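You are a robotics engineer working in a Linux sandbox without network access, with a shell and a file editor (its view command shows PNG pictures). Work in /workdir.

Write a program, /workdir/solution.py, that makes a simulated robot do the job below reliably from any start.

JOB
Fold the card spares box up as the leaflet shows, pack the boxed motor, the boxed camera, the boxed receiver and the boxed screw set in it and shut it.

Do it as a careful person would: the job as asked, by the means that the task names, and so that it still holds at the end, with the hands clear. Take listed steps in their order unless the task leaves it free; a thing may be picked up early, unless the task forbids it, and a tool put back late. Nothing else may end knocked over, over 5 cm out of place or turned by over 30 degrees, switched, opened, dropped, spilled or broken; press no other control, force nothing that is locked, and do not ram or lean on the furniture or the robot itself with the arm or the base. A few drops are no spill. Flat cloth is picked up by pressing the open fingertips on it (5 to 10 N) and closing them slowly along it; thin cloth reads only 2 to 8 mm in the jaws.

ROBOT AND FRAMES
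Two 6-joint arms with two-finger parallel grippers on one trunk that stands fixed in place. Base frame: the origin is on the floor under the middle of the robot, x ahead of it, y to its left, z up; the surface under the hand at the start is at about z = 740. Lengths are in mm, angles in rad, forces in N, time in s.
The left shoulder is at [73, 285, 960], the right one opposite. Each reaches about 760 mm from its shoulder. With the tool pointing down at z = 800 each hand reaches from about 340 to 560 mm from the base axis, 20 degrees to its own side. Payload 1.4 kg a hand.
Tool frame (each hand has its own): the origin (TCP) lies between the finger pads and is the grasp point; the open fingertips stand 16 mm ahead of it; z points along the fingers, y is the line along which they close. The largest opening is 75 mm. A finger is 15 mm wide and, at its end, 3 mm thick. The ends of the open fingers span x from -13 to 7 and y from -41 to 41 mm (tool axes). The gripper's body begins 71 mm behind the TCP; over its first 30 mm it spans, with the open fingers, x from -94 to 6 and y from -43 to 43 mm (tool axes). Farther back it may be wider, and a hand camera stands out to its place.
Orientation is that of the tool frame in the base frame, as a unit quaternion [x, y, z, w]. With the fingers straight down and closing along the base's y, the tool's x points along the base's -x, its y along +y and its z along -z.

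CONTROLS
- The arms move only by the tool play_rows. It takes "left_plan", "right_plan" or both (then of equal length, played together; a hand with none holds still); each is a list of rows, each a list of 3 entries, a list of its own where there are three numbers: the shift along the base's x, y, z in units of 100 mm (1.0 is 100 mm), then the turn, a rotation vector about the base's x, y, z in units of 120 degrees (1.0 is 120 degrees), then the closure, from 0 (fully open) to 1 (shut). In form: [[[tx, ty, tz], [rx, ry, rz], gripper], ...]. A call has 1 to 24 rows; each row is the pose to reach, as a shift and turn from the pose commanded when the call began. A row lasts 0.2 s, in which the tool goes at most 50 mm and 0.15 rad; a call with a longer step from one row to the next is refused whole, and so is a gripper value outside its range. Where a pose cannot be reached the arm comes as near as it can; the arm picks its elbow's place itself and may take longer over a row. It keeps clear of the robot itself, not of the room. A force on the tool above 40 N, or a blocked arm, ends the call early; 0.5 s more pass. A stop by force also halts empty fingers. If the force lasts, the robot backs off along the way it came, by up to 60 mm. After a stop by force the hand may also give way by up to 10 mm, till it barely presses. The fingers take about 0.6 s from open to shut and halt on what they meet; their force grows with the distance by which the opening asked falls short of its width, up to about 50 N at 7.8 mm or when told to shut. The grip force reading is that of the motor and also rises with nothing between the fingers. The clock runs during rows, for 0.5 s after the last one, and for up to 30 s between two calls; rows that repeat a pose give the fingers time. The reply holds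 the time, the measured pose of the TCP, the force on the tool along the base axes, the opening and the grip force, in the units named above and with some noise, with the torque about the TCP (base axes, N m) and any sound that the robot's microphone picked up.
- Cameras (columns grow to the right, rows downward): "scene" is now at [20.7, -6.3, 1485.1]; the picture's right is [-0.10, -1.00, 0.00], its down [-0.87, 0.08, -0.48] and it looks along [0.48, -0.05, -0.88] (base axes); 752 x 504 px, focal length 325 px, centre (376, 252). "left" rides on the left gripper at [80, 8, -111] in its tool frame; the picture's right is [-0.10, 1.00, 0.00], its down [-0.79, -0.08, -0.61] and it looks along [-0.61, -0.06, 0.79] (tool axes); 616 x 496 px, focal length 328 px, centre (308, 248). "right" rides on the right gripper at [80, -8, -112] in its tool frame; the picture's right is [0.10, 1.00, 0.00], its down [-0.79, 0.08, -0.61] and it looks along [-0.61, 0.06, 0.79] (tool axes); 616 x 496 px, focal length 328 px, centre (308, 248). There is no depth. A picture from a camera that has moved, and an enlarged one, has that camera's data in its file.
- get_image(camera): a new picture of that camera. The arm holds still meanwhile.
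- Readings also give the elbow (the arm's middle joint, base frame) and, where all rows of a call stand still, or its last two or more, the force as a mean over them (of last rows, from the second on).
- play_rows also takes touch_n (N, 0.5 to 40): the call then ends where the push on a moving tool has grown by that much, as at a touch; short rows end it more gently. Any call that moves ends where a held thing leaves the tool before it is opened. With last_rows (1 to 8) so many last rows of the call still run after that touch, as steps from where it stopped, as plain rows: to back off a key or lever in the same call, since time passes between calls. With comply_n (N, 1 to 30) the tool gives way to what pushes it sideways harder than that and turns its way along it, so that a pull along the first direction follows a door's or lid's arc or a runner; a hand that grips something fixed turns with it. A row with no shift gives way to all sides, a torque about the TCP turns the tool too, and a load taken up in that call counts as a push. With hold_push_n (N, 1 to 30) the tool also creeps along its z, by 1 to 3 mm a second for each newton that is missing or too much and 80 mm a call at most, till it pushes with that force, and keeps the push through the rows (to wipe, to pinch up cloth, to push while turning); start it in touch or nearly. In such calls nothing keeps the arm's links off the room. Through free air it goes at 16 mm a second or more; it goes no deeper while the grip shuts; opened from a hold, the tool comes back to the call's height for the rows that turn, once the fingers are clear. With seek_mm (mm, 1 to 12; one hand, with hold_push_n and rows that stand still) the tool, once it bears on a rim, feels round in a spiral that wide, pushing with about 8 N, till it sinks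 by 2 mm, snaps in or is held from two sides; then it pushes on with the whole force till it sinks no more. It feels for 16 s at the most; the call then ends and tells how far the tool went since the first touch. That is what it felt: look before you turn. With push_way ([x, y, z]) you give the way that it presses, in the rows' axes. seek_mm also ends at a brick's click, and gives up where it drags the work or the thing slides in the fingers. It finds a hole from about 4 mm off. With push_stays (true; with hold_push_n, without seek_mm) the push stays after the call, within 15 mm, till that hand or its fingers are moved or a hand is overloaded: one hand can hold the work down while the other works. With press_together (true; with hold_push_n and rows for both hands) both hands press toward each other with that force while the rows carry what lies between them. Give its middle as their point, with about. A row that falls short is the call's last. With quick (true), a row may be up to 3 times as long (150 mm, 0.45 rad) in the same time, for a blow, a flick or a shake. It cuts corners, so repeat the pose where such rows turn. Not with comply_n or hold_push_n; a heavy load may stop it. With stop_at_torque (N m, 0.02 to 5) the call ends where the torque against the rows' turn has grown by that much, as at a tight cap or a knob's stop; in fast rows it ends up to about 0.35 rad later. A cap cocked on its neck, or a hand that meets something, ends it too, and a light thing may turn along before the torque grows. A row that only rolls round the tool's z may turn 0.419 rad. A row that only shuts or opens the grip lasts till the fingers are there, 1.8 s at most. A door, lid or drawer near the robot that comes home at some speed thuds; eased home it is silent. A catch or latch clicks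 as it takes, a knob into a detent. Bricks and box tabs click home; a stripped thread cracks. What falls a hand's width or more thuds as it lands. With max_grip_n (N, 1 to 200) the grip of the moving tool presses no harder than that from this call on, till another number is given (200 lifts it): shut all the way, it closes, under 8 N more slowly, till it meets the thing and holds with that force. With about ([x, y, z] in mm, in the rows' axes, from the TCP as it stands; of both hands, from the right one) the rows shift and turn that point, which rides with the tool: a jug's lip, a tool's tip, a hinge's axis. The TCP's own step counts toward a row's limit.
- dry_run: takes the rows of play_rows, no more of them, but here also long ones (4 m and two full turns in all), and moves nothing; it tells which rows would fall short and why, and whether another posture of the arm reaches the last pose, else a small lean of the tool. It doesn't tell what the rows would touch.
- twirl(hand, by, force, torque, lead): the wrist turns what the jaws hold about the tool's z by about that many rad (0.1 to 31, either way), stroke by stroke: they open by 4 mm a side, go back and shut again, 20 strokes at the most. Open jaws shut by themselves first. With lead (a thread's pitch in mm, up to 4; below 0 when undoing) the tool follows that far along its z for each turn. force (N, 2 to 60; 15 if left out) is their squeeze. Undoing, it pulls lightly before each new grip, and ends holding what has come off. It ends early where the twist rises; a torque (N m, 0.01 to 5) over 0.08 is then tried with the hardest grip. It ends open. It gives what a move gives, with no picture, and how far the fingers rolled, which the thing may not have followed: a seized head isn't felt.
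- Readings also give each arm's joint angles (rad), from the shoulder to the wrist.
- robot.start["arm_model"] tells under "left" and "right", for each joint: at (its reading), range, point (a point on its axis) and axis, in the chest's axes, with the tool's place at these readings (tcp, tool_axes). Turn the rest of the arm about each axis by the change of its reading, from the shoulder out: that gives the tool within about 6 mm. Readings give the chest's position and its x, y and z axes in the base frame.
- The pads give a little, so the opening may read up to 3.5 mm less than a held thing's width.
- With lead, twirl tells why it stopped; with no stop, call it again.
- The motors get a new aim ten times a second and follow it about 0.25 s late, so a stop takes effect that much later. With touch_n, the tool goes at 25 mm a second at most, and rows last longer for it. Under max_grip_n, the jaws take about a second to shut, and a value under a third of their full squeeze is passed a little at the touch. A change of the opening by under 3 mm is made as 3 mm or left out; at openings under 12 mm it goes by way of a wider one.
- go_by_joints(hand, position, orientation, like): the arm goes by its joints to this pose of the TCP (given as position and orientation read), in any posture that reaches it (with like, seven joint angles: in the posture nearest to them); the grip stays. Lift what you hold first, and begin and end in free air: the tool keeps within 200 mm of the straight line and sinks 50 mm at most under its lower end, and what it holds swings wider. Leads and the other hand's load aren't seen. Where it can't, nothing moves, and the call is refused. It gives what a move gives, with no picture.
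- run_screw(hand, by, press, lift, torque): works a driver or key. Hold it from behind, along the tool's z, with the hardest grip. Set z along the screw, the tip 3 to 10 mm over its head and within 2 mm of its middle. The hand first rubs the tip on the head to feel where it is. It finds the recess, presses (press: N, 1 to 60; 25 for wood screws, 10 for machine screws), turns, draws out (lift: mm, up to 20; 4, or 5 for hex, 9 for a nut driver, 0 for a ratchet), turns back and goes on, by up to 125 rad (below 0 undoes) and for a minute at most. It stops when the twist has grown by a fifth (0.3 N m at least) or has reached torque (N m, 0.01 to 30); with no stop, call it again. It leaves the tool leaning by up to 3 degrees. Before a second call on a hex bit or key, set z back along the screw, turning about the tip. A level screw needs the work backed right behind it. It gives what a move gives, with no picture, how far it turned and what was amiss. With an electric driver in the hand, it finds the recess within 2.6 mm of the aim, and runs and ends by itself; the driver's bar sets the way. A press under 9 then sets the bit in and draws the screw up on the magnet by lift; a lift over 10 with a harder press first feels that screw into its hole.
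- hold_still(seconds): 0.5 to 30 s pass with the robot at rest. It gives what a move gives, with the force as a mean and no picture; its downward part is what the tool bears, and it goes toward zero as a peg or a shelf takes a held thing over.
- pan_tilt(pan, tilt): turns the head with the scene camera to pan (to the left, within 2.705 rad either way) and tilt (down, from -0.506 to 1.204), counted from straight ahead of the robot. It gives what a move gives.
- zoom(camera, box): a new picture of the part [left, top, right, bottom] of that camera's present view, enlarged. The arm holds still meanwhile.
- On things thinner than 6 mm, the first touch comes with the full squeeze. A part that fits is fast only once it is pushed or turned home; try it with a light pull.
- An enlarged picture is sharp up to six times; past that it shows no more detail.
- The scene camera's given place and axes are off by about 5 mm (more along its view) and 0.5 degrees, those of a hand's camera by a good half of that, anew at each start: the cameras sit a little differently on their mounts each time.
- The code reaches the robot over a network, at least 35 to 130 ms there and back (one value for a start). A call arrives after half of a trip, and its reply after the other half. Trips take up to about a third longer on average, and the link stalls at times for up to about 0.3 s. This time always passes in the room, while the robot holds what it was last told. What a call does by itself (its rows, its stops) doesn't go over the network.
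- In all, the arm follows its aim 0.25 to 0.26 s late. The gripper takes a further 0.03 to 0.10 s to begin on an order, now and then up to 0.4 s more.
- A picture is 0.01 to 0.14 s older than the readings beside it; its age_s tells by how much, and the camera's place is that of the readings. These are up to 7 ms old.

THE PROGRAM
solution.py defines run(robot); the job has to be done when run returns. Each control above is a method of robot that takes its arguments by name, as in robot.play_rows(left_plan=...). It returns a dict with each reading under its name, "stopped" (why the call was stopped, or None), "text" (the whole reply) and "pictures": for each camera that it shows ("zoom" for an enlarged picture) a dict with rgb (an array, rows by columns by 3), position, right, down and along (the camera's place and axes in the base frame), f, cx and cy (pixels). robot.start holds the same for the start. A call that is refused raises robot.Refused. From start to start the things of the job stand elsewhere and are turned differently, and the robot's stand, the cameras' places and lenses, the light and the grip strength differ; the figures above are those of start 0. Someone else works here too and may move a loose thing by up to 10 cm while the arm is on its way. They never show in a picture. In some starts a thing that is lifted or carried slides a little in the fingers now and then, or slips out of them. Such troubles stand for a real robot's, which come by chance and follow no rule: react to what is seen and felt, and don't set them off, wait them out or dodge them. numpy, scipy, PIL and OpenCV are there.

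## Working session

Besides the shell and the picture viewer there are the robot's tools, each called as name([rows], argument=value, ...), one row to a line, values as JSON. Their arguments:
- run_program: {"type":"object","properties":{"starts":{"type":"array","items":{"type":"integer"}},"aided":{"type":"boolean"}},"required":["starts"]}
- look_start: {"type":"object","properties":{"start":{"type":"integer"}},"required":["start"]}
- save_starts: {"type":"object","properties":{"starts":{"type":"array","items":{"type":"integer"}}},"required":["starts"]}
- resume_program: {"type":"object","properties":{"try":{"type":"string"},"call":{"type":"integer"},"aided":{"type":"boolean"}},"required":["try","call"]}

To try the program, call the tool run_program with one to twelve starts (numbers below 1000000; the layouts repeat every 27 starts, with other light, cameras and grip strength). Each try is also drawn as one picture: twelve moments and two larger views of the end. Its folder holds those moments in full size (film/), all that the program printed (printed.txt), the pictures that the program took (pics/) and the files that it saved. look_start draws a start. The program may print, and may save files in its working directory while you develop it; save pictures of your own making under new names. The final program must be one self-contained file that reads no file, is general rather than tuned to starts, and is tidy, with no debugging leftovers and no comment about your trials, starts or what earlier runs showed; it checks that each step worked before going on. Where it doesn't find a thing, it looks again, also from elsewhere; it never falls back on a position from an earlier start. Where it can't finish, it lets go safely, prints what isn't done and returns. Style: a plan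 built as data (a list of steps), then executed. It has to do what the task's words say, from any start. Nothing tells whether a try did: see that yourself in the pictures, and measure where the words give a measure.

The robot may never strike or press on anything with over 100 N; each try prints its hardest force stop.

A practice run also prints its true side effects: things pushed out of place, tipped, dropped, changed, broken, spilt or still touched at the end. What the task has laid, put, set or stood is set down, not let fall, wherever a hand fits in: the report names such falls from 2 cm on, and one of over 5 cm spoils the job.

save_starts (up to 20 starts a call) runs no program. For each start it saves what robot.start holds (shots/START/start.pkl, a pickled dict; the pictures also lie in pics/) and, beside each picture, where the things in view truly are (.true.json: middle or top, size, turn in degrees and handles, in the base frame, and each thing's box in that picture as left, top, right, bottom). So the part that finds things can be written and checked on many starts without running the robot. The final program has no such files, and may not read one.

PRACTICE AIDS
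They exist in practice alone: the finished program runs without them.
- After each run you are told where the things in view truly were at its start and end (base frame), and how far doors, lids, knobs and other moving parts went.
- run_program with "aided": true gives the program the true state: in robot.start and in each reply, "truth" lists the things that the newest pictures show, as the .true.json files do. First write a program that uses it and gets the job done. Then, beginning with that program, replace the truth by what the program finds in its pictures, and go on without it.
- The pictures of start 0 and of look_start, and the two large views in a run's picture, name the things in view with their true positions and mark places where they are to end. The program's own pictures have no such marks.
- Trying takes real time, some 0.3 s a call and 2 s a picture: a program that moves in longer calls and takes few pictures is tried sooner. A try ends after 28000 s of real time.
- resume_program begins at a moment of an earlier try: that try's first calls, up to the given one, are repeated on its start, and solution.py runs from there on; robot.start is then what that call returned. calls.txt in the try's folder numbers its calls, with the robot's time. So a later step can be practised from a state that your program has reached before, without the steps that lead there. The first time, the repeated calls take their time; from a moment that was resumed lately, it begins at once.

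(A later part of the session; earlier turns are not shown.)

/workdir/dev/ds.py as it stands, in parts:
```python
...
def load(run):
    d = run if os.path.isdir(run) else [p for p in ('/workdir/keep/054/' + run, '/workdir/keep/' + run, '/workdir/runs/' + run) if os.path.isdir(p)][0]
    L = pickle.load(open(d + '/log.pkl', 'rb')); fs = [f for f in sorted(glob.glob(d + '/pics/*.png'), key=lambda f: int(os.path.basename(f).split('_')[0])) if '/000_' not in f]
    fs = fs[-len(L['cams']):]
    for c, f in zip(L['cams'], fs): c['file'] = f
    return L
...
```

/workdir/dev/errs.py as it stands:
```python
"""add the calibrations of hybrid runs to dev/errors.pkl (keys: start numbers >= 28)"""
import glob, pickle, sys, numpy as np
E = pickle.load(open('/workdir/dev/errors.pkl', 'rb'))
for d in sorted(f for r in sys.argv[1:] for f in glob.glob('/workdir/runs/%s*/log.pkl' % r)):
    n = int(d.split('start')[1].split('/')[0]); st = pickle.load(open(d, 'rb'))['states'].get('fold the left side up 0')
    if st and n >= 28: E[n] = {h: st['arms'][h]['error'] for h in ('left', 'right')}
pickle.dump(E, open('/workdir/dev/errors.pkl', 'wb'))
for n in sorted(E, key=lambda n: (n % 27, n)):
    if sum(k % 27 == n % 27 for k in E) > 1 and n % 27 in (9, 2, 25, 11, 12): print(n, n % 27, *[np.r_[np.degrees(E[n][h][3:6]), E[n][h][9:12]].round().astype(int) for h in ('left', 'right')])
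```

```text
truly, at the start (base frame, mm): card spares box middle [390.0, 115.0, 741.0], turned -105.0 degrees; boxed motor middle [301.0, -103.0, 759.0], turned -93.0 degrees; card spares box inside top [391.0, 115.0, 743.0], turned -105.0 degrees; boxed camera middle [302.0, -193.0, 758.0], turned -86.0 degrees; boxed receiver middle [393.0, -104.0, 754.0], turned -93.0 degrees; boxed screw set middle [394.0, -194.0, 755.0], turned -86.0 degrees; card spares box front wall middle [294.0, 140.0, 741.0], turned to -0.0 degrees (shut 90.0, open 0.0); order tray middle [348.0, -148.0, 745.0], turned -89.0 degrees; card spares box wall top middle [269.0, 147.0, 741.0], turned to -0.0 degrees (shut 90.0, open 0.0); card spares box inner wall middle [244.0, 153.0, 741.0], turned to 0.0 degrees (shut 90.0, open 0.0); card spares box right front ear middle [261.0, 26.0, 741.0], turned to -0.0 degrees (shut 90.0, open 0.0); card spares box right side middle [360.0, 0.0, 741.0], turned to 0.0 degrees (shut 90.0, open 0.0); card spares box left front ear middle [321.0, 256.0, 741.0], turned to -0.0 degrees (shut 90.0, open 0.0); card spares box left side middle [420.0, 231.0, 741.0], turned to 0.0 degrees (shut 90.0, open 0.0); card spares box back wall middle [486.0, 90.0, 741.0], turned to -0.0 degrees (shut 90.0, open 0.0); card spares box right back ear middle [455.0, -25.0, 741.0], turned to 0.0 degrees (shut 90.0, open 0.0)
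truly, at the end (base frame, mm): card spares box middle [365.0, 107.0, 741.0], turned -84.0 degrees; boxed motor middle [340.0, 142.0, 758.0], turned -85.0 degrees; card spares box inside top [367.0, 108.0, 743.0], turned -84.0 degrees; boxed receiver middle [399.0, 149.0, 753.0], turned -84.0 degrees; boxed screw set middle [405.0, 72.0, 754.0], turned -84.0 degrees; card spares box left lid wing middle [360.0, 200.0, 768.0], turned to 88.4 degrees (shut 90.0, open 0.0); card spares box left side middle [355.0, 204.0, 764.0], turned to 89.7 degrees (shut 90.0, open 0.0); card spares box left front ear middle [285.0, 168.0, 764.0], turned to 89.6 degrees (shut 90.0, open 0.0); card spares box left back ear middle [431.0, 186.0, 764.0], turned to 89.4 degrees (shut 90.0, open 0.0); order tray middle [333.0, -149.0, 745.0], turned -84.0 degrees; card spares box wall top middle [292.0, 100.0, 786.0], turned to 93.9 degrees (shut 90.0, open 0.0); card spares box lid middle [372.0, 108.0, 785.0], turned to 93.9 degrees (shut 90.0, open 0.0); card spares box lid flap middle [300.0, 101.0, 765.0], turned to 84.1 degrees (shut 90.0, open 0.0); card spares box inner wall middle [295.0, 100.0, 764.0], turned to 86.6 degrees (shut 90.0, open 0.0); card spares box front wall middle [288.0, 100.0, 764.0], turned to 89.4 degrees (shut 90.0, open 0.0); landing pad middle [557.0, -313.0, 764.0], its own corners [[566.0, -319.0, 741.0], [483.0, -225.0, 750.0], [546.0, -262.0, 830.0], [661.0, -427.0, 741.0]], 19% lying open
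truly, parts that move: card spares box front wall turns from 90 (shut) to 0 (open) degrees: -0 at the start, -0 to 95.3 on the way, 89.4 at the end; card spares box wall top turns from 90 (shut) to 0 (open) degrees: -0 at the start, -0 to 97.8 on the way, 93.9 at the end; card spares box inner wall turns from 90 (shut) to 0 (open) degrees: 0 at the start, 0 to 108.4 on the way, 86.6 at the end; card spares box right front ear turns from 90 (shut) to 0 (open) degrees: -0 at the start, -18.9 to 153.8 on the way, 89.6 at the end; card spares box right side turns from 90 (shut) to 0 (open) degrees: 0 at the start, 0 to 144.5 on the way, 89.7 at the end; card spares box left front ear turns from 90 (shut) to 0 (open) degrees: -0 at the start, -21.7 to 138.7 on the way, 89.6 at the end; card spares box left side turns from 90 (shut) to 0 (open) degrees: 0 at the start, 0 to 145.5 on the way, 89.7 at the end; card spares box back wall turns from 90 (shut) to 0 (open) degrees: -0 at the start, -0 to 90.7 on the way, 87.2 at the end

start 145: the program ran to its end; ended at 1202 s after 480 calls; force stops 0; side effects: none; picture: runs/081_start145/film.png
truly, at the start (base frame, mm): card spares box middle [328.0, 172.0, 741.0], turned -120.0 degrees; boxed motor middle [236.0, -46.0, 759.0], turned -102.0 degrees; card spares box inside top [330.0, 171.0, 743.0], turned -120.0 degrees; boxed camera middle [224.0, -135.0, 758.0], turned -94.0 degrees; boxed receiver middle [327.0, -61.0, 754.0], turned -102.0 degrees; boxed screw set middle [315.0, -150.0, 755.0], turned -94.0 degrees; order tray middle [276.0, -98.0, 745.0], turned -98.0 degrees; card spares box back wall middle [414.0, 122.0, 741.0], turned to -0.0 degrees (shut 90.0, open 0.0); card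 spares box left side middle [388.0, 275.0, 741.0], turned to 0.0 degrees (shut 90.0, open 0.0); card spares box right back ear middle [353.0, 20.0, 741.0], turned to 0.0 degrees (shut 90.0, open 0.0); card spares box left back ear middle [473.0, 225.0, 741.0], turned to 0.0 degrees (shut 90.0, open 0.0); card spares box front wall middle [242.0, 222.0, 741.0], turned to -0.0 degrees (shut 90.0, open 0.0); card spares box right side middle [268.0, 69.0, 741.0], turned to 0.0 degrees (shut 90.0, open 0.0); card spares box right lid wing middle [443.0, -21.0, 741.0], turned to 0.0 degrees (shut 90.0, open 0.0); card spares box wall top middle [220.0, 235.0, 741.0], turned to -0.0 degrees (shut 90.0, open 0.0); card spares box lid middle [495.0, 75.0, 741.0], turned to 0.0 degrees (shut 90.0, open 0.0)
truly, at the end (base frame, mm): card spares box middle [345.0, 166.0, 741.0], turned -77.0 degrees; boxed motor middle [317.0, 200.0, 758.0], turned -77.0 degrees; card spares box inside top [347.0, 167.0, 743.0], turned -77.0 degrees; boxed receiver middle [374.0, 212.0, 753.0], turned -77.0 degrees; boxed screw set middle [390.0, 140.0, 754.0], turned -76.0 degrees; card spares box left side middle [324.0, 261.0, 764.0], turned to 89.9 degrees (shut 90.0, open 0.0); card spares box left lid wing middle [329.0, 258.0, 766.0], turned to 88.0 degrees (shut 90.0, open 0.0); card spares box left front ear middle [259.0, 216.0, 764.0], turned to 89.6 degrees (shut 90.0, open 0.0); card spares box left back ear middle [401.0, 252.0, 764.0], turned to 89.4 degrees (shut 90.0, open 0.0); card spares box lid middle [352.0, 168.0, 783.0], turned to 95.3 degrees (shut 90.0, open 0.0); card spares box wall top middle [274.0, 150.0, 786.0], turned to 93.3 degrees (shut 90.0, open 0.0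); card spares box inner wall middle [277.0, 151.0, 764.0], turned to 87.3 degrees (shut 90.0, open 0.0); card spares box front wall middle [270.0, 149.0, 764.0], turned to 89.4 degrees (shut 90.0, open 0.0); card spares box lid flap middle [281.0, 152.0, 762.0], turned to 82.5 degrees (shut 90.0, open 0.0); card spares box back wall middle [421.0, 184.0, 764.0], turned to 87.4 degrees (shut 90.0, open 0.0); landing pad middle [507.0, -263.0, 764.0], its own corners [[516.0, -269.0, 741.0], [433.0, -175.0, 750.0], [496.0, -212.0, 830.0], [611.0, -377.0, 741.0]], 19% lying open
truly, parts that move: card spares box back wall turns from 90 (shut) to 0 (open) degrees: -0 at the start, -0 to 90.7 on the way, 87.4 at the end; card spares box left side turns from 90 (shut) to 0 (open) degrees: 0 at the start, 0 to 145.8 on the way, 89.9 at the end; card spares box right back ear turns from 90 (shut) to 0 (open) degrees: 0 at the start, -26.7 to 168.3 on the way, 89.4 at the end; card spares box left back ear turns from 90 (shut) to 0 (open) degrees: 0 at the start, -23.1 to 167 on the way, 89.4 at the end; card spares box front wall turns from 90 (shut) to 0 (open) degrees: -0 at the start, -0 to 95.7 on the way, 89.4 at the end; card spares box right side turns from 90 (shut) to 0 (open) degrees: 0 at the start, 0 to 147 on the way, 89.8 at the end; card spares box right lid wing turns from 90 (shut) to 0 (open) degrees: 0 at the start, 0 to 149.9 on the way, 87.8 at the end; card spares box wall top turns from 90 (shut) to 0 (open) degrees: -0 at the start, -0 to 97.7 on the way, 93.3 at the end

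start 147: the program ran to its end; ended at 1150 s after 453 calls; force stops 0; side effects: none; picture: runs/081_start147/film.png
truly, at the start (base frame, mm): card spares box middle [375.0, 120.0, 741.0], turned -112.0 degrees; boxed motor middle [260.0, -130.0, 759.0], turned -81.0 degrees; card spares box inside top [376.0, 120.0, 743.0], turned -112.0 degrees; boxed camera middle [280.0, -218.0, 758.0], turned -73.0 degrees; boxed receiver middle [350.0, -111.0, 754.0], turned -81.0 degrees; boxed screw set middle [371.0, -199.0, 755.0], turned -73.0 degrees; order tray middle [315.0, -164.0, 745.0], turned -77.0 degrees; card spares box right front ear middle [236.0, 49.0, 741.0], turned to -0.0 degrees (shut 90.0, open 0.0); card spares box front wall middle [283.0, 158.0, 741.0], turned to -0.0 degrees (shut 90.0, open 0.0); card spares box right side middle [330.0, 10.0, 741.0], turned to 0.0 degrees (shut 90.0, open 0.0); card spares box wall top middle [259.0, 168.0, 741.0], turned to -0.0 degrees (shut 90.0, open 0.0); card spares box inner wall middle [235.0, 177.0, 741.0], turned to 0.0 degrees (shut 90.0, open 0.0); landing pad middle [557.0, -313.0, 764.0], its own corners [[566.0, -319.0, 741.0], [483.0, -225.0, 750.0], [546.0, -262.0, 830.0], [661.0, -427.0, 741.0]], 19% lying open; card spares box right back ear middle [421.0, -27.0, 741.0], turned to 0.0 degrees (shut 90.0, open 0.0); card spares box back wall middle [467.0, 83.0, 741.0], turned to -0.0 degrees (shut 90.0, open 0.0); card spares box left front ear middle [326.0, 269.0, 741.0], turned to -0.0 degrees (shut 90.0, open 0.0)
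truly, at the end (base frame, mm): card spares box middle [365.0, 115.0, 741.0], turned -84.0 degrees; card spares box inside top [366.0, 115.0, 743.0], turned -84.0 degrees; boxed receiver middle [398.0, 159.0, 753.0], turned -84.0 degrees; boxed screw set middle [405.0, 83.0, 754.0], turned -83.0 degrees; card spares box left side middle [354.0, 211.0, 764.0], turned to 89.8 degrees (shut 90.0, open 0.0); card spares box left lid wing middle [359.0, 208.0, 766.0], turned to 88.1 degrees (shut 90.0, open 0.0); card spares box left front ear middle [284.0, 175.0, 764.0], turned to 89.6 degrees (shut 90.0, open 0.0); card spares box left back ear middle [430.0, 194.0, 764.0], turned to 89.4 degrees (shut 90.0, open 0.0); order tray middle [315.0, -164.0, 745.0], turned -77.0 degrees; card spares box wall top middle [292.0, 107.0, 786.0], turned to 95.0 degrees (shut 90.0, open 0.0); card spares box lid middle [372.0, 116.0, 784.0], turned to 95.0 degrees (shut 90.0, open 0.0); card spares box inner wall middle [295.0, 107.0, 764.0], turned to 85.5 degrees (shut 90.0, open 0.0); card spares box front wall middle [288.0, 107.0, 764.0], turned to 89.5 degrees (shut 90.0, open 0.0); card spares box lid flap middle [300.0, 108.0, 762.0], turned to 82.9 degrees (shut 90.0, open 0.0); landing pad middle [557.0, -313.0, 764.0], its own corners [[566.0, -319.0, 741.0], [483.0, -225.0, 750.0], [546.0, -262.0, 830.0], [661.0, -427.0, 741.0]], 19% lying open; card spares box back wall middle [442.0, 124.0, 764.0], turned to 87.3 degrees (shut 90.0, open 0.0)
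truly, parts that move: card spares box right front ear turns from 90 (shut) to 0 (open) degrees: -0 at the start, -26.1 to 154.3 on the way, 89.6 at the end; card spares box front wall turns from 90 (shut) to 0 (open) degrees: -0 at the start, -0 to 96.4 on the way, 89.5 at the end; card spares box right side turns from 90 (shut) to 0 (open) degrees: 0 at the start, 0 to 147 on the way, 89.8 at the end; card spares box wall top turns from 90 (shut) to 0 (open) degrees: -0 at the start, -0 to 97.5 on the way, 95 at the end; card spares box inner wall turns from 90 (shut) to 0 (open) degrees: 0 at the start, 0 to 109.5 on the way, 85.5 at the end; card spares box right back ear turns from 90 (shut) to 0 (open) degrees: 0 at the start, -26.6 to 171.8 on the way, 89.4 at the end; card spares box back wall turns from 90 (shut) to 0 (open) degrees: -0 at the start, -0 to 90.7 on the way, 87.3 at the end; card spares box left front ear turns from 90 (shut) to 0 (open) degrees: -0 at the start, -22 to 136.6 on the way, 89.6 at the end

start 135: the program ran to its end; ended at 1144 s after 454 calls; force stops 0; side effects: none; picture: runs/081_start135/film.png
truly, at the start (base frame, mm): card spares box middle [415.0, 50.0, 741.0], turned -67.0 degrees; boxed motor middle [338.0, -191.0, 759.0], turned -84.0 degrees; card spares box inside top [416.0, 50.0, 743.0], turned -67.0 degrees; boxed camera middle [354.0, -279.0, 758.0], turned -76.0 degrees; boxed receiver middle [429.0, -176.0, 754.0], turned -83.0 degrees; boxed screw set middle [445.0, -265.0, 755.0], turned -76.0 degrees; card spares box inner wall middle [277.0, -10.0, 741.0], turned to 0.0 degrees (shut 90.0, open 0.0); card spares box wall top middle [300.0, 0.0, 741.0], turned to -0.0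 degrees (shut 90.0, open 0.0); card spares box front wall middle [324.0, 10.0, 741.0], turned to -0.0 degrees (shut 90.0, open 0.0); card spares box left front ear middle [274.0, 119.0, 741.0], turned to -0.0 degrees (shut 90.0, open 0.0); card spares box right front ear middle [368.0, -100.0, 741.0], turned to -0.0 degrees (shut 90.0, open 0.0); order tray middle [392.0, -228.0, 745.0], turned -80.0 degrees; card spares box left side middle [368.0, 159.0, 741.0], turned to 0.0 degrees (shut 90.0, open 0.0); card spares box right side middle [462.0, -60.0, 741.0], turned to 0.0 degrees (shut 90.0, open 0.0); card spares box back wall middle [506.0, 89.0, 741.0], turned to -0.0 degrees (shut 90.0, open 0.0); card spares box left back ear middle [459.0, 198.0, 741.0], turned to 0.0 degrees (shut 90.0, open 0.0)
truly, at the end (base frame, mm): card spares box middle [361.0, 44.0, 742.0], turned -94.0 degrees; boxed motor middle [343.0, 83.0, 758.0], turned -94.0 degrees; card spares box inside top [362.0, 44.0, 743.0], turned -94.0 degrees; boxed camera middle [338.0, 8.0, 757.0], turned -94.0 degrees; boxed receiver middle [401.0, 80.0, 753.0], turned -94.0 degrees; boxed screw set middle [396.0, 3.0, 754.0], turned -93.0 degrees; order tray middle [392.0, -227.0, 745.0], turned -80.0 degrees; card spares box left side middle [367.0, 140.0, 764.0], turned to 89.8 degrees (shut 90.0, open 0.0); card spares box left lid wing middle [371.0, 136.0, 766.0], turned to 87.8 degrees (shut 90.0, open 0.0); card spares box left back ear middle [438.0, 110.0, 764.0], turned to 89.4 degrees (shut 90.0, open 0.0); card spares box wall top middle [287.0, 48.0, 786.0], turned to 95.1 degrees (shut 90.0, open 0.0); card spares box front wall middle [284.0, 48.0, 764.0], turned to 89.4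 degrees (shut 90.0, open 0.0); card spares box lid middle [368.0, 43.0, 784.0], turned to 94.9 degrees (shut 90.0, open 0.0); card spares box inner wall middle [291.0, 48.0, 764.0], turned to 85.5 degrees (shut 90.0, open 0.0); card spares box lid flap middle [295.0, 48.0, 763.0], turned to 82.9 degrees (shut 90.0, open 0.0); card spares box right side middle [355.0, -53.0, 764.0], turned to 89.8 degrees (shut 90.0, open 0.0)
truly, parts that move: card spares box inner wall turns from 90 (shut) to 0 (open) degrees: 0 at the start, 0 to 108.2 on the way, 85.5 at the end; card spares box wall top turns from 90 (shut) to 0 (open) degrees: -0 at the start, -0 to 97.8 on the way, 95.1 at the end; card spares box front wall turns from 90 (shut) to 0 (open) degrees: -0 at the start, -0 to 93.9 on the way, 89.4 at the end; card spares box left front ear turns from 90 (shut) to 0 (open) degrees: -0 at the start, -20.1 to 140.8 on the way, 89.6 at the end; card spares box right front ear turns from 90 (shut) to 0 (open) degrees: -0 at the start, -25.7 to 155.2 on the way, 89.6 at the end; card spares box left side turns from 90 (shut) to 0 (open) degrees: 0 at the start, -0.1 to 144.9 on the way, 89.8 at the end; card spares box right side turns from 90 (shut) to 0 (open) degrees: 0 at the start, -0.1 to 146.9 on the way, 89.8 at the end; card spares box back wall turns from 90 (shut) to 0 (open) degrees: -0 at the start, -0.1 to 90.7 on the way, 87.3 at the end

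start 139: the program ran to its end; ended at 1212 s after 466 calls; force stops 0; side effects: none; picture: runs/081_start139/film.png
truly, at the start (base frame, mm): card spares box middle [415.0, 190.0, 741.0], turned -98.0 degrees; boxed motor middle [325.0, -69.0, 759.0], turned -93.0 degrees; card spares box inside top [416.0, 190.0, 743.0], turned -98.0 degrees; boxed camera middle [325.0, -159.0, 758.0], turned -86.0 degrees; boxed receiver middle [417.0, -70.0, 754.0], turned -93.0 degrees; boxed screw set middle [417.0, -160.0, 755.0], turned -86.0 degrees; order tray middle [371.0, -114.0, 745.0], turned -90.0 degrees; card spares box right front ear middle [298.0, 86.0, 741.0], turned to -0.0 degrees (shut 90.0, open 0.0); card spares box front wall middle [316.0, 203.0, 741.0], turned to -0.0 degrees (shut 90.0, open 0.0); card spares box wall top middle [291.0, 207.0, 741.0], turned to -0.0 degrees (shut 90.0, open 0.0); card spares box inner wall middle [265.0, 210.0, 741.0], turned to 0.0 degrees (shut 90.0, open 0.0); card spares box right side middle [399.0, 72.0, 741.0], turned to 0.0 degrees (shut 90.0, open 0.0); card spares box left front ear middle [329.0, 322.0, 741.0], turned to -0.0 degrees (shut 90.0, open 0.0); card spares box right back ear middle [497.0, 59.0, 741.0], turned to 0.0 degrees (shut 90.0, open 0.0); card spares box back wall middle [513.0, 177.0, 741.0], turned to -0.0 degrees (shut 90.0, open 0.0); card spares box left side middle [430.0, 308.0, 741.0], turned to 0.0 degrees (shut 90.0, open 0.0)
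truly, at the end (base frame, mm): card spares box middle [372.0, 142.0, 741.0], turned -82.0 degrees; card spares box inside top [373.0, 142.0, 743.0], turned -82.0 degrees; boxed receiver middle [405.0, 187.0, 753.0], turned -83.0 degrees; boxed screw set middle [414.0, 110.0, 754.0], turned -83.0 degrees; card spares box left side middle [359.0, 238.0, 764.0], turned to 89.5 degrees (shut 90.0, open 0.0); card spares box left lid wing middle [364.0, 234.0, 767.0], turned to 88.1 degrees (shut 90.0, open 0.0); card spares box left front ear middle [290.0, 200.0, 764.0], turned to 89.6 degrees (shut 90.0, open 0.0); card spares box left back ear middle [435.0, 223.0, 764.0], turned to 89.4 degrees (shut 90.0, open 0.0); card spares box wall top middle [299.0, 132.0, 786.0], turned to 93.1 degrees (shut 90.0, open 0.0); card spares box lid middle [379.0, 143.0, 784.0], turned to 94.9 degrees (shut 90.0, open 0.0); card spares box inner wall middle [302.0, 133.0, 764.0], turned to 87.4 degrees (shut 90.0, open 0.0); card spares box front wall middle [295.0, 132.0, 764.0], turned to 89.4 degrees (shut 90.0, open 0.0); card spares box lid flap middle [306.0, 133.0, 763.0], turned to 83.0 degrees (shut 90.0, open 0.0); card spares box back wall middle [448.0, 152.0, 764.0], turned to 87.3 degrees (shut 90.0, open 0.0); order tray middle [357.0, -102.0, 745.0], turned -76.0 degrees; card spares box right front ear middle [308.0, 65.0, 764.0], turned to 89.6 degrees (shut 90.0, open 0.0)
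truly, parts that move: card spares box right front ear turns from 90 (shut) to 0 (open) degrees: -0 at the start, -24.9 to 155.7 on the way, 89.6 at the end; card spares box front wall turns from 90 (shut) to 0 (open) degrees: -0 at the start, -0 to 98 on the way, 89.4 at the end; card spares box wall top turns from 90 (shut) to 0 (open) degrees: -0 at the start, -0 to 97.8 on the way, 93.1 at the end; card spares box inner wall turns from 90 (shut) to 0 (open) degrees: 0 at the start, 0 to 108.2 on the way, 87.4 at the end; card spares box right side turns from 90 (shut) to 0 (open) degrees: 0 at the start, 0 to 146.6 on the way, 89.5 at the end; card spares box left front ear turns from 90 (shut) to 0 (open) degrees: -0 at the start, -22.9 to 138.9 on the way, 89.6 at the end; card spares box right back ear turns from 90 (shut) to 0 (open) degrees: 0 at the start, -25.3 to 169.5 on the way, 89.4 at the end; card spares box back wall turns from 90 (shut) to 0 (open) degrees: -0 at the start, -0 to 90.8 on the way, 87.3 at the end

start 155: the program ran to its end; ended at 1149 s after 454 calls; force stops 0; side effects: none; picture: runs/081_start155/film.png
truly, at the start (base frame, mm): card spares box middle [363.0, 84.0, 741.0], turned -64.0 degrees; boxed motor middle [214.0, -157.0, 759.0], turned -88.0 degrees; card spares box inside top [365.0, 85.0, 743.0], turned -64.0 degrees; boxed camera middle [224.0, -247.0, 758.0], turned -80.0 degrees; boxed receiver middle [306.0, -149.0, 754.0], turned -87.0 degrees; boxed screw set middle [316.0, -238.0, 755.0], turned -80.0 degrees; card spares box wall top middle [250.0, 30.0, 741.0], turned to -0.0 degrees (shut 90.0, open 0.0); card spares box front wall middle [274.0, 41.0, 741.0], turned to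 -0.0 degrees (shut 90.0, open 0.0); card spares box inner wall middle [227.0, 19.0, 741.0], turned to 0.0 degrees (shut 90.0, open 0.0); order tray middle [265.0, -198.0, 745.0], turned -84.0 degrees; card spares box right front ear middle [323.0, -67.0, 741.0], turned to -0.0 degrees (shut 90.0, open 0.0); card spares box left front ear middle [220.0, 147.0, 741.0], turned to -0.0 degrees (shut 90.0, open 0.0); card spares box right side middle [415.0, -23.0, 741.0], turned to 0.0 degrees (shut 90.0, open 0.0); card spares box left side middle [311.0, 192.0, 741.0], turned to 0.0 degrees (shut 90.0, open 0.0); landing pad middle [507.0, -363.0, 764.0], its own corners [[516.0, -369.0, 741.0], [433.0, -275.0, 750.0], [496.0, -312.0, 830.0], [611.0, -477.0, 741.0]], 19% lying open; card spares box back wall middle [453.0, 127.0, 741.0], turned to -0.0 degrees (shut 90.0, open 0.0)
truly, at the end (base frame, mm): card spares box middle [358.0, 69.0, 741.0], turned -90.0 degrees; card spares box inside top [360.0, 69.0, 743.0], turned -90.0 degrees; boxed receiver middle [396.0, 107.0, 753.0], turned -90.0 degrees; boxed screw set middle [395.0, 33.0, 754.0], turned -89.0 degrees; order tray middle [266.0, -200.0, 745.0], turned -85.0 degrees; card spares box left side middle [358.0, 165.0, 764.0], turned to 89.7 degrees (shut 90.0, open 0.0); card spares box left lid wing middle [363.0, 161.0, 767.0], turned to 87.9 degrees (shut 90.0, open 0.0); landing pad middle [507.0, -363.0, 764.0], its own corners [[516.0, -369.0, 741.0], [433.0, -275.0, 750.0], [496.0, -312.0, 830.0], [611.0, -477.0, 741.0]], 19% lying open; card spares box left back ear middle [431.0, 140.0, 764.0], turned to 89.4 degrees (shut 90.0, open 0.0); card spares box wall top middle [285.0, 68.0, 786.0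], turned to 94.1 degrees (shut 90.0, open 0.0); card spares box lid middle [365.0, 69.0, 784.0], turned to 94.9 degrees (shut 90.0, open 0.0); card spares box front wall middle [281.0, 68.0, 764.0], turned to 89.4 degrees (shut 90.0, open 0.0); card spares box inner wall middle [288.0, 68.0, 764.0], turned to 86.4 degrees (shut 90.0, open 0.0); card spares box lid flap middle [293.0, 68.0, 763.0], turned to 83.1 degrees (shut 90.0, open 0.0); blue club t-shirt middle [542.0, 526.0, 779.0], its own corners (two of the hem, then the upper outer ends) [[547.0, 607.0, 746.0], [565.0, 531.0, 745.0], [444.0, 510.0, 745.0], [615.0, 587.0, 747.0]], the middle of its top edge [489.0, 434.0, 746.0], 17% lying open; card spares box back wall middle [436.0, 69.0, 764.0], turned to 87.3 degrees (shut 90.0, open 0.0)
truly, parts that move: card spares box wall top turns from 90 (shut) to 0 (open) degrees: -0 at the start, -0 to 97.6 on the way, 94.1 at the end; card spares box front wall turns from 90 (shut) to 0 (open) degrees: -0 at the start, -0 to 96.5 on the way, 89.4 at the end; card spares box inner wall turns from 90 (shut) to 0 (open) degrees: 0 at the start, 0 to 108.7 on the way, 86.4 at the end; card spares box right front ear turns from 90 (shut) to 0 (open) degrees: -0 at the start, -18.6 to 156 on the way, 89.6 at the end; card spares box left front ear turns from 90 (shut) to 0 (open) degrees: -0 at the start, -19.5 to 138.8 on the way, 89.6 at the end; card spares box right side turns from 90 (shut) to 0 (open) degrees: 0 at the start, -0.1 to 144.3 on the way, 89.7 at the end; card spares box left side turns from 90 (shut) to 0 (open) degrees: 0 at the start, 0 to 144.6 on the way, 89.7 at the end; card spares box back wall turns from 90 (shut) to 0 (open) degrees: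 -0 at the start, -0 to 90.6 on the way, 87.3 at the end

start 146: the program ran to its end; ended at 1242 s after 491 calls; force stops 0; side effects: none; picture: runs/081_start146/film.png
truly, at the start (base frame, mm): card spares box middle [358.0, 63.0, 741.0], turned -81.0 degrees; boxed motor middle [243.0, -161.0, 759.0], turned -93.0 degrees; card spares box inside top [359.0, 64.0, 743.0], turned -81.0 degrees; boxed camera middle [244.0, -251.0, 758.0], turned -86.0 degrees; boxed receiver middle [335.0, -162.0, 754.0], turned -93.0 degrees; boxed screw set middle [336.0, -252.0, 755.0], turned -85.0 degrees; card spares box front wall middle [260.0, 47.0, 741.0], turned to -0.0 degrees (shut 90.0, open 0.0); card spares box wall top middle [234.0, 43.0, 741.0], turned to -0.0 degrees (shut 90.0, open 0.0); order tray middle [290.0, -207.0, 745.0], turned -89.0 degrees; card spares box inner wall middle [209.0, 39.0, 741.0], turned to 0.0 degrees (shut 90.0, open 0.0); card spares box right front ear middle [276.0, -71.0, 741.0], turned to -0.0 degrees (shut 90.0, open 0.0); card spares box left front ear middle [238.0, 164.0, 741.0], turned to -0.0 degrees (shut 90.0, open 0.0); card spares box right side middle [377.0, -54.0, 741.0], turned to 0.0 degrees (shut 90.0, open 0.0); card spares box left side middle [339.0, 181.0, 741.0], turned to 0.0 degrees (shut 90.0, open 0.0); card spares box back wall middle [456.0, 79.0, 741.0], turned to -0.0 degrees (shut 90.0, open 0.0); landing pad middle [507.0, -363.0, 764.0], its own corners [[516.0, -369.0, 741.0], [433.0, -275.0, 750.0], [496.0, -312.0, 830.0], [611.0, -477.0, 741.0]], 19% lying open
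truly, at the end (base frame, mm): card spares box middle [369.0, 52.0, 741.0], turned -94.0 degrees; boxed motor middle [349.0, 93.0, 758.0], turned -95.0 degrees; card spares box inside top [371.0, 52.0, 743.0], turned -94.0 degrees; boxed camera middle [344.0, 20.0, 757.0], turned -93.0 degrees; boxed receiver middle [409.0, 88.0, 753.0], turned -93.0 degrees; boxed screw set middle [403.0, 13.0, 754.0], turned -93.0 degrees; order tray middle [290.0, -206.0, 745.0], turned -89.0 degrees; card spares box left side middle [376.0, 148.0, 764.0], turned to 89.8 degrees (shut 90.0, open 0.0); landing pad middle [507.0, -363.0, 764.0], its own corners [[516.0, -369.0, 741.0], [433.0, -275.0, 750.0], [496.0, -312.0, 830.0], [611.0, -477.0, 741.0]], 19% lying open; card spares box left lid wing middle [380.0, 144.0, 767.0], turned to 87.9 degrees (shut 90.0, open 0.0); card spares box left back ear middle [447.0, 118.0, 764.0], turned to 89.4 degrees (shut 90.0, open 0.0); card spares box wall top middle [296.0, 57.0, 786.0], turned to 94.9 degrees (shut 90.0, open 0.0); blue club t-shirt middle [542.0, 526.0, 779.0], its own corners (two of the hem, then the upper outer ends) [[547.0, 607.0, 746.0], [565.0, 531.0, 745.0], [444.0, 510.0, 745.0], [615.0, 587.0, 747.0]], the middle of its top edge [489.0, 434.0, 746.0], 17% lying open; card spares box lid middle [376.0, 52.0, 784.0], turned to 94.6 degrees (shut 90.0, open 0.0); card spares box front wall middle [292.0, 58.0, 764.0], turned to 89.4 degrees (shut 90.0, open 0.0); card spares box inner wall middle [299.0, 57.0, 764.0], turned to 85.6 degrees (shut 90.0, open 0.0)
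truly, parts that move: card spares box front wall turns from 90 (shut) to 0 (open) degrees: -0 at the start, -0 to 92.8 on the way, 89.4 at the end; card spares box wall top turns from 90 (shut) to 0 (open) degrees: -0 at the start, -0 to 97.7 on the way, 94.9 at the end; card spares box inner wall turns from 90 (shut) to 0 (open) degrees: 0 at the start, 0 to 109.2 on the way, 85.6 at the end; card spares box right front ear turns from 90 (shut) to 0 (open) degrees: -0 at the start, -25.7 to 158.7 on the way, 89.6 at the end; card spares box left front ear turns from 90 (shut) to 0 (open) degrees: -0 at the start, -19.7 to 141.9 on the way, 89.6 at the end; card spares box right side turns from 90 (shut) to 0 (open) degrees: 0 at the start, 0 to 146.9 on the way, 89.8 at the end; card spares box left side turns from 90 (shut) to 0 (open) degrees: 0 at the start, 0 to 144.7 on the way, 89.8 at the end; card spares box back wall turns from 90 (shut) to 0 (open) degrees: -0 at the start, -0 to 90.7 on the way, 87.3 at the end
pack the boxed screw set: stopped in row 6 (right hand): the held thing left the tool; the commanded pose is now the measured one
```

```bash
cd /workdir; mkdir -p keep/081 && for d in runs/081_*; do n=$(basename $d); mkdir -p keep/081/$n; cp -r $d/calls.txt $d/out.txt $d/log.pkl keep/081/$n/; done; python3 dev/errs.py 081 >/dev/null; cat > dev/tray.py <<'E'
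"""tray.py RUN: in which step the tray moved"""
import pickle,glob,sys,numpy as np
for d in sorted(glob.glob('/workdir/runs/%s*/log.pkl'%sys.argv[1])):
    L=pickle.load(open(d,'rb')); marks=sorted((s['n'],k) for k,s in L['states'].items()); last=None
    for r in L['log']:
        for t in r.get('truth') or []:
            if t['name']=='order tray':
                now=np.array([*t['centre'][:2],t['yaw']])
                if last is not None and np.abs(now-last).max()>2.5: print(d.split('/')[-2],r['n'],[k for n,k in marks if n<r['n']][-1:],last,now)
                last=now
E
python3 dev/tray.py 081; python3 dev/tray.py 079; ALL=1 dev/oo 081_start128 "pack the boxed motor 0" | sed '/boxed camera 0/q' | cut -c1-170
```

```text
081_start128 47 ['lay the blank straight 0'] [ 265. -198.  -84.] [ 266. -201.  -85.]
081_start133 227 ['firm the right back ear 0'] [ 348. -148.  -89.] [ 333. -150.  -84.]
081_start139 226 ['firm the right back ear 0'] [ 371. -114.  -90.] [ 357. -102.  -76.]
081_start155 47 ['lay the blank straight 0'] [ 265. -198.  -84.] [ 266. -201.  -85.]
079_start116 225 ['firm the right back ear 0'] [393. -92. -92.] [363. -97. -81.]
M pack the boxed motor 0
 sight boxed motor True uv [ -81.8 -238.7] hd 15 size (30, 44, 44) err [ 2.2 -0.1] -0 z 759 tilt 0
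 MOVED? boxed motor true shift [-2.2 0.1]
 sight boxed motor True uv [ -82.7 -237.7] hd 15 size (30, 44, 44) err [1.7 1.2] -0 z 759 tilt 0
 # 381 right hand out of reach, row 5 (row 5: the arm would meet the robot's body; short by 3.0 mm and 0.0 rad)
 # 383 right hand out of reach, row 1 (row 1: the arm would meet the robot's body; short by 4.0 mm and 0.017 rad)
 # 384 right hand out of reach, row 1 (row 1: the arm would meet the robot's body; short by 5.0 mm and 0.017 rad)
 # 385 right hand out of reach, row 1 (row 1: the arm would meet the robot's body; short by 4.0 mm and 0.017 rad)
 # 386 right hand out of reach, row 1 (row 1: the arm would meet the robot's body; short by 4.0 mm and 0.017 rad)
 # 387 right hand out of reach, row 1 (row 1: the arm would meet the robot's body; short by 5.0 mm and 0.017 rad)
 # 388 right hand out of reach, row 1 (row 1: the arm would meet the robot's body; short by 5.0 mm and 0.017 rad)
 # 389 right hand out of reach, row 1 (row 1: the arm would meet the robot's body; short by 5.0 mm and 0.017 rad)
 # 390 right hand out of reach, row 1 (row 1: the arm would meet the robot's body; short by 5.0 mm and 0.017 rad)
 # 391 right hand out of reach, row 1 (row 1: the arm would meet the robot's body; short by 5.0 mm and 0.017 rad)
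FAILED pack the boxed motor a pose was out of reach
396 LOOK 343,47,-14 m0.56 err -1,-1,0.3 F=89 top=80 in=98 B=43 lid=1 tk=54 L=90 lfe=90 lbe=92 lw=88 R=90 rfe=90 rbe=91 rw=88
 sight boxed motor True 1.19 uv [ -82. -235.4] hd 15 size (30, 44, 44) err [3. 0.1] -0 z 759 tilt 0
M pack the boxed motor 1
 sight boxed motor True uv [ -82. -235.4] hd 15 size (30, 44, 44) err [3. 0.1] -0 z 759 tilt 0
 MOVED? boxed motor true shift [-3. -0.1]
 sight boxed motor True uv [ -82. -235.4] hd 15 size (30, 44, 44) err [3. 0.1] -0 z 759 tilt 0
 # 411 right hand out of reach, row 1 (row 1: the arm would meet the robot's body; short by 8.0 mm and 0.017 rad)
 # 412 right hand out of reach, row 1 (row 1: the arm would meet the robot's body; short by 5.0 mm and 0.017 rad)
 # 413 right hand out of reach, row 1 (row 1: the arm would meet the robot's body; short by 4.0 mm and 0.017 rad)
 # 414 right hand out of reach, row 1 (row 1: the arm would meet the robot's body; short by 5.0 mm and 0.017 rad)
 # 415 right hand out of reach, row 1 (row 1: the arm would meet the robot's body; short by 4.0 mm and 0.017 rad)
 # 416 right hand out of reach, row 1 (row 1: the arm would meet the robot's body; short by 5.0 mm and 0.017 rad)
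 # 417 right hand out of reach, row 1 (row 1: the arm would meet the robot's body; short by 5.0 mm and 0.017 rad)
 # 418 right hand out of reach, row 1 (row 1: the arm would meet the robot's body; short by 5.0 mm and 0.017 rad)
 # 419 right hand out of reach, row 1 (row 1: the arm would meet the robot's body; short by 4.0 mm and 0.017 rad)
FAILED pack the boxed motor a pose was out of reach
424 LOOK 343,47,-14 m0.55 err -1,-1,0.3 
 sight boxed motor True 1.23 uv [ -82.4 -233.5] hd 15 size (30, 44, 44) err [3.1 0. ] 1 z 759 tilt 0
M pack the boxed motor 2
 sight boxed motor True uv [ -84.7 -236.1] hd -75 size (44, 44, 30) err [ 0.2 -1.9] 1 z 759 tilt 0
439 LOOK 343,47,-14 m0.56 err -1,-1,0.3 
 sight boxed motor True 1.50 uv [-23.3 39.6] hd -1 size (44, 44, 30) err [-0.4 -0.3] -1 z 758 tilt 0
M pack the boxed camera 0
```

```bash
cd /workdir && cat src/60_pack.py
```

```text
# ---------------------------------------------------------------- packing

# What the fingers have to keep clear of, as (u, v, length, width): the walls, and all behind the back ears.
WALLS = [(-73, 0, 8, 196), (0, 97, 150, 5), (0, -97, 150, 5), (170, 0, 200, 196)]


def leaning(part, away):
    height, lean = (part.size[2] - 20, 44) if part.on_end() else (10, 28)
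    return vec(*part.middle, part.level + height + 0.25 * away), ry(rad(away)) @ rz(part.heading) @ rx(rad(lean)) @ frame(-Z, -Y)


def jaws_on(work, part, opening, height=0.0):
    """The right hand's pose on a part; close to the robot's body it leans away from that."""
    away = next((away for away in range(0, 28, 2) if work.rig.arm["right"].body_gap(*leaning(part, away)) > BODY_ROOM), 28)
    return lifted((*leaning(part, away), opening), height)


def drawn_out(work, part):
    """The part slid so far from the robot's body that the jaws lie flat on it."""
    lack = BODY_ROOM + 1 - work.rig.arm["right"].body_gap(*leaning(part, 0))
    return part._replace(middle=part.middle + vec(max(0.0, lack), 0))


def obstacles(work, name):
    walls = [Part(work.box.at(u, v, 0)[:2], work.box.heading, (length, width, 48)) for u, v, length, width in WALLS]
    return walls + work.others(name)


def room(box, part):
    """How far a part lies within that stretch of the box's floor which the wings and the tuck leave free."""
    u, v, w = ((part.corners() - box.at(0, 0, 0)) @ box.R).T
    return min(u.min() + 55, 66 - u.max(), 80 - np.abs(v).max(), 46 - w.max())


def choose_grasp(work, name):
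    """The part as the jaws should take it, and their opening."""
    arm, level = work.rig.arm["right"], work.parts[name].level
    things = [thing for thing in obstacles(work, name) if thing.level + thing.size[2] > level + 5]

    def merit(grasp):
        part, opening = grasp
        fingers = part.spots([side * (opening / 2 + out) for side in (-1, 1) for out in (0, 5)], np.linspace(-18, 12, 4))
        reach = min(slack(arm.joints(*jaws_on(work, part, 0, height)[:2])) for height in (0, 56))
        return (min(4, *(thing.gap(fingers) for thing in things)) + 200 * min(reach - 0.05, 0) - 0.4 * part.size[1] * part.on_end()
                - 2 * part.heading ** 2 + 0.15 * (opening - 1.5 * part.size[0]) - 10 * abs(jaws_on(work, part, 0)[1][2, 1]))

    sides = [work.parts[name].turned(quarters) for quarters in (-1, 0, 1)]
    best = max(((part, min(FULL_OPENING, part.size[0] + spare)) for part in sides for spare in (24, 12)), key=merit)
    if merit(best) < (-25 if best[0].on_end() else -10):
        raise Failed("the fingers cannot get at the " + name)
    return best


def choose_place(work, name, size):
    """The part at its place in the box, or as near to that as the others leave room for it and the fingers."""
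    box, things = work.box, obstacles(work, name)

    def placed(shift):
        return Part(box.at(*(PARTS[name].place + shift), 0)[:2], box.heading, size)

    def merit(shift):
        part = placed(shift)
        spots = part.spots(np.linspace(-1, 1, 5) * (size[0] / 2 + 11), np.linspace(-1, 1, 5) * size[1] / 2)
        return min(4, room(box, part) - 3, *(thing.gap(spots) for thing in things)) - 0.03 * norm(shift)

    return placed(max((vec(u, v) for u in range(-63, 64, 3) for v in range(-96, 97, 6)), key=merit))


def find_part(work, name):
    """Look for a part from the head, then from the right hand, over the tray and beside the box."""
    rig = work.rig
    if work.sight([name, *(other for other in PARTS if other != name)]):
        return
    for spot in (work.tray.at(0, 0, 0), work.box.at(-20, -90, 0)):
        pose = viewpoint(rig.arm["right"], spot, 95, 0, 0)
        if pose:
            rig.travel({"right": pose})
            if work.sight([name], work.hand_view(spot[None], 170)):
                return
    raise Failed("the %s is not to be seen" % name)


def pick_up(work, name):
    """Take a part that has just been seen, unless it has been moved meanwhile, and lift it a little; the part as it is held."""
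    rig = work.rig
    for first in (True, False):
        part, opening = choose_grasp(work, name)
        approach(rig, {"right": jaws_on(work, part, opening, 40)}, TABLE + 90)
        if not first or work.still_there(name):
            break
        let_up(rig, ["right"], 60)
        park(rig, ["right"])
        find_part(work, name)
    rig.move({"right": [jaws_on(work, part, opening)]}, 40)
    rig.move({"right": [jaws_on(work, part, 0.0)]}, rest=7, max_grip_n=18)
    check_grip(rig, "right", name, 14, opening - 4)
    part = drawn_out(work, part)
    rig.move({"right": [jaws_on(work, part, 0.0, height) for height in (0, 0, 0, 8)]}, 25, rest=1)
    return part


def set_down(rig, name, pose):
    rig.move({"right": [lifted(pose, -3)]}, 35, rest=1)
    check_grip(rig, "right", name, 14, 60)
    pose = (*pose[:2], rig.arm["right"].width + 14)
    rig.move({"right": [lifted(pose, -3)]}, rest=3, max_grip_n=200)
    rig.move({"right": [lifted(pose, 67)]}, 80)


def lay_down(work, name):
    """Take a part that stands on end to a free spot of the tray, and tip it there so far that it settles on a long face."""
    part = pick_up(work, name)

    def merit(spot):
        return min([70, *(other.gap(spot) for other in work.others(name))]) - 0.05 * abs(spot[0] - 330)

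    spot = max((work.tray.at(u, v, 0)[:2] for u in (-40, 0, 40) for v in (-45, 0, 30)), key=merit)
    tilt, R = rad(48), jaws_on(work, Part(spot, 0.0, part.size), 0.0)[1]
    tipped = vec(*spot, PART_LEVEL + 2 + (part.size[2] - 20) * np.cos(tilt) + part.size[1] / 2 * np.sin(tilt)), rx(-tilt) @ R, 0.0
    work.rig.move({"right": [jaws_on(work, part, 0.0, 56), lifted(tipped, 56)]}, 100, rest=1)
    set_down(work.rig, name, tipped)
    del work.parts[name]
    park(work.rig, ["right"])


def pack(work, name):
    """Carry a part low over the wall and set it down on the box's floor."""
    box = work.box
    work.finished.discard(name)
    find_part(work, name)
    if work.parts[name].on_end():
        lay_down(work, name)
        find_part(work, name)
    part = pick_up(work, name)
    there = choose_place(work, name, part.size)
    way = [part, there]
    if room(box, part._replace(level=PART_LEVEL)) < -25:
        way.insert(1, there._replace(middle=box.at(min((there.middle - box.middle) @ box.R[:2, 0], 10), -135, 0)[:2]))
    work.rig.move({"right": [jaws_on(work, stage, 0.0, 56) for stage in way]}, 100, rest=1)
    set_down(work.rig, name, jaws_on(work, there, 0.0))
    work.parts[name] = there
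    work.finished.add(name)
```

```bash
cd /workdir && ls && wc -l src/*.py && ls runs | tail -5 && ls keep && cat dev/final.py
```

```text
dev
keep
pics
runs
shots
solution.py
src
start0
    66 src/10_math.py
   292 src/20_arm.py
   111 src/25_box.py
   158 src/30_vision.py
   201 src/35_track.py
   143 src/37_parts.py
   117 src/40_calib.py
    70 src/45_work.py
   455 src/50_fold.py
   333 src/55_lid.py
   144 src/60_pack.py
   170 src/70_plan.py
  2260 total
081_start144
081_start145
081_start146
081_start147
081_start155
044_start1
048_start1
054
055
056
057
058
060
062
064
065
066
067
068
069
070
071
073
079
081
50_fold_052.py
solution_073.py
src_048
src_056
src_061
src_066
src_068
src_069
src_070
src_071
src_073
src_079
src_081
x059_start27
"""build the final solution.py from src, without the development lines; report unused names"""
import glob, re, ast, collections
text = ''.join(open(f).read().strip('\n') + '\n\n\n' for f in sorted(glob.glob('/workdir/src/*.py')))
lines = [l for l in text.split('\n') if not re.match(r'\s*(dbg\(|work\.see\(|work\.mark\(|self\.match =|self\.score =)', l)]
text = re.sub(r'\n{4,}', '\n\n\n', '\n'.join(lines)).strip('\n') + '\n'
open('/workdir/solution.py', 'w').write(text)
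tree = ast.parse(text)
used = collections.Counter(n.id for n in ast.walk(tree) if isinstance(n, ast.Name) and isinstance(n.ctx, ast.Load))
used.update(n.attr for n in ast.walk(tree) if isinstance(n, ast.Attribute) and isinstance(n.ctx, ast.Load))
for n in ast.walk(tree):
    name = getattr(n, 'name', None) if isinstance(n, (ast.FunctionDef, ast.ClassDef)) else n.attr if isinstance(n, ast.Attribute) and isinstance(n.ctx, ast.Store) else None
    if isinstance(n, ast.alias): name = n.asname or n.name
    if name and not used[name] and not name.startswith('__') and name != 'run': print('unused', name)
for scope in [tree] + [n for n in ast.walk(tree) if isinstance(n, ast.FunctionDef)]:
    loads = {n.id for n in ast.walk(scope) if isinstance(n, ast.Name) and isinstance(n.ctx, ast.Load)}
    body = ast.walk(scope) if scope is not tree else (m for n in tree.body if isinstance(n, ast.Assign) for m in ast.walk(n))
    for n in body:
        name = n.id if isinstance(n, ast.Name) and isinstance(n.ctx, ast.Store) else n.arg if isinstance(n, ast.arg) else None
        if name and name not in loads and name not in ('_', 'self'): print('unused', name, 'in', getattr(scope, 'name', 'module'))
print(len(text.split('\n')), 'lines; longest', sorted(map(len, text.split('\n')))[-3:], 'over 130:', sum(len(l) > 130 for l in text.split('\n')))
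for w in ('dbg', 'SMOKE', 'truth', 'open(', 'SPY'):
    if w in text: print('LEFT', w)
```

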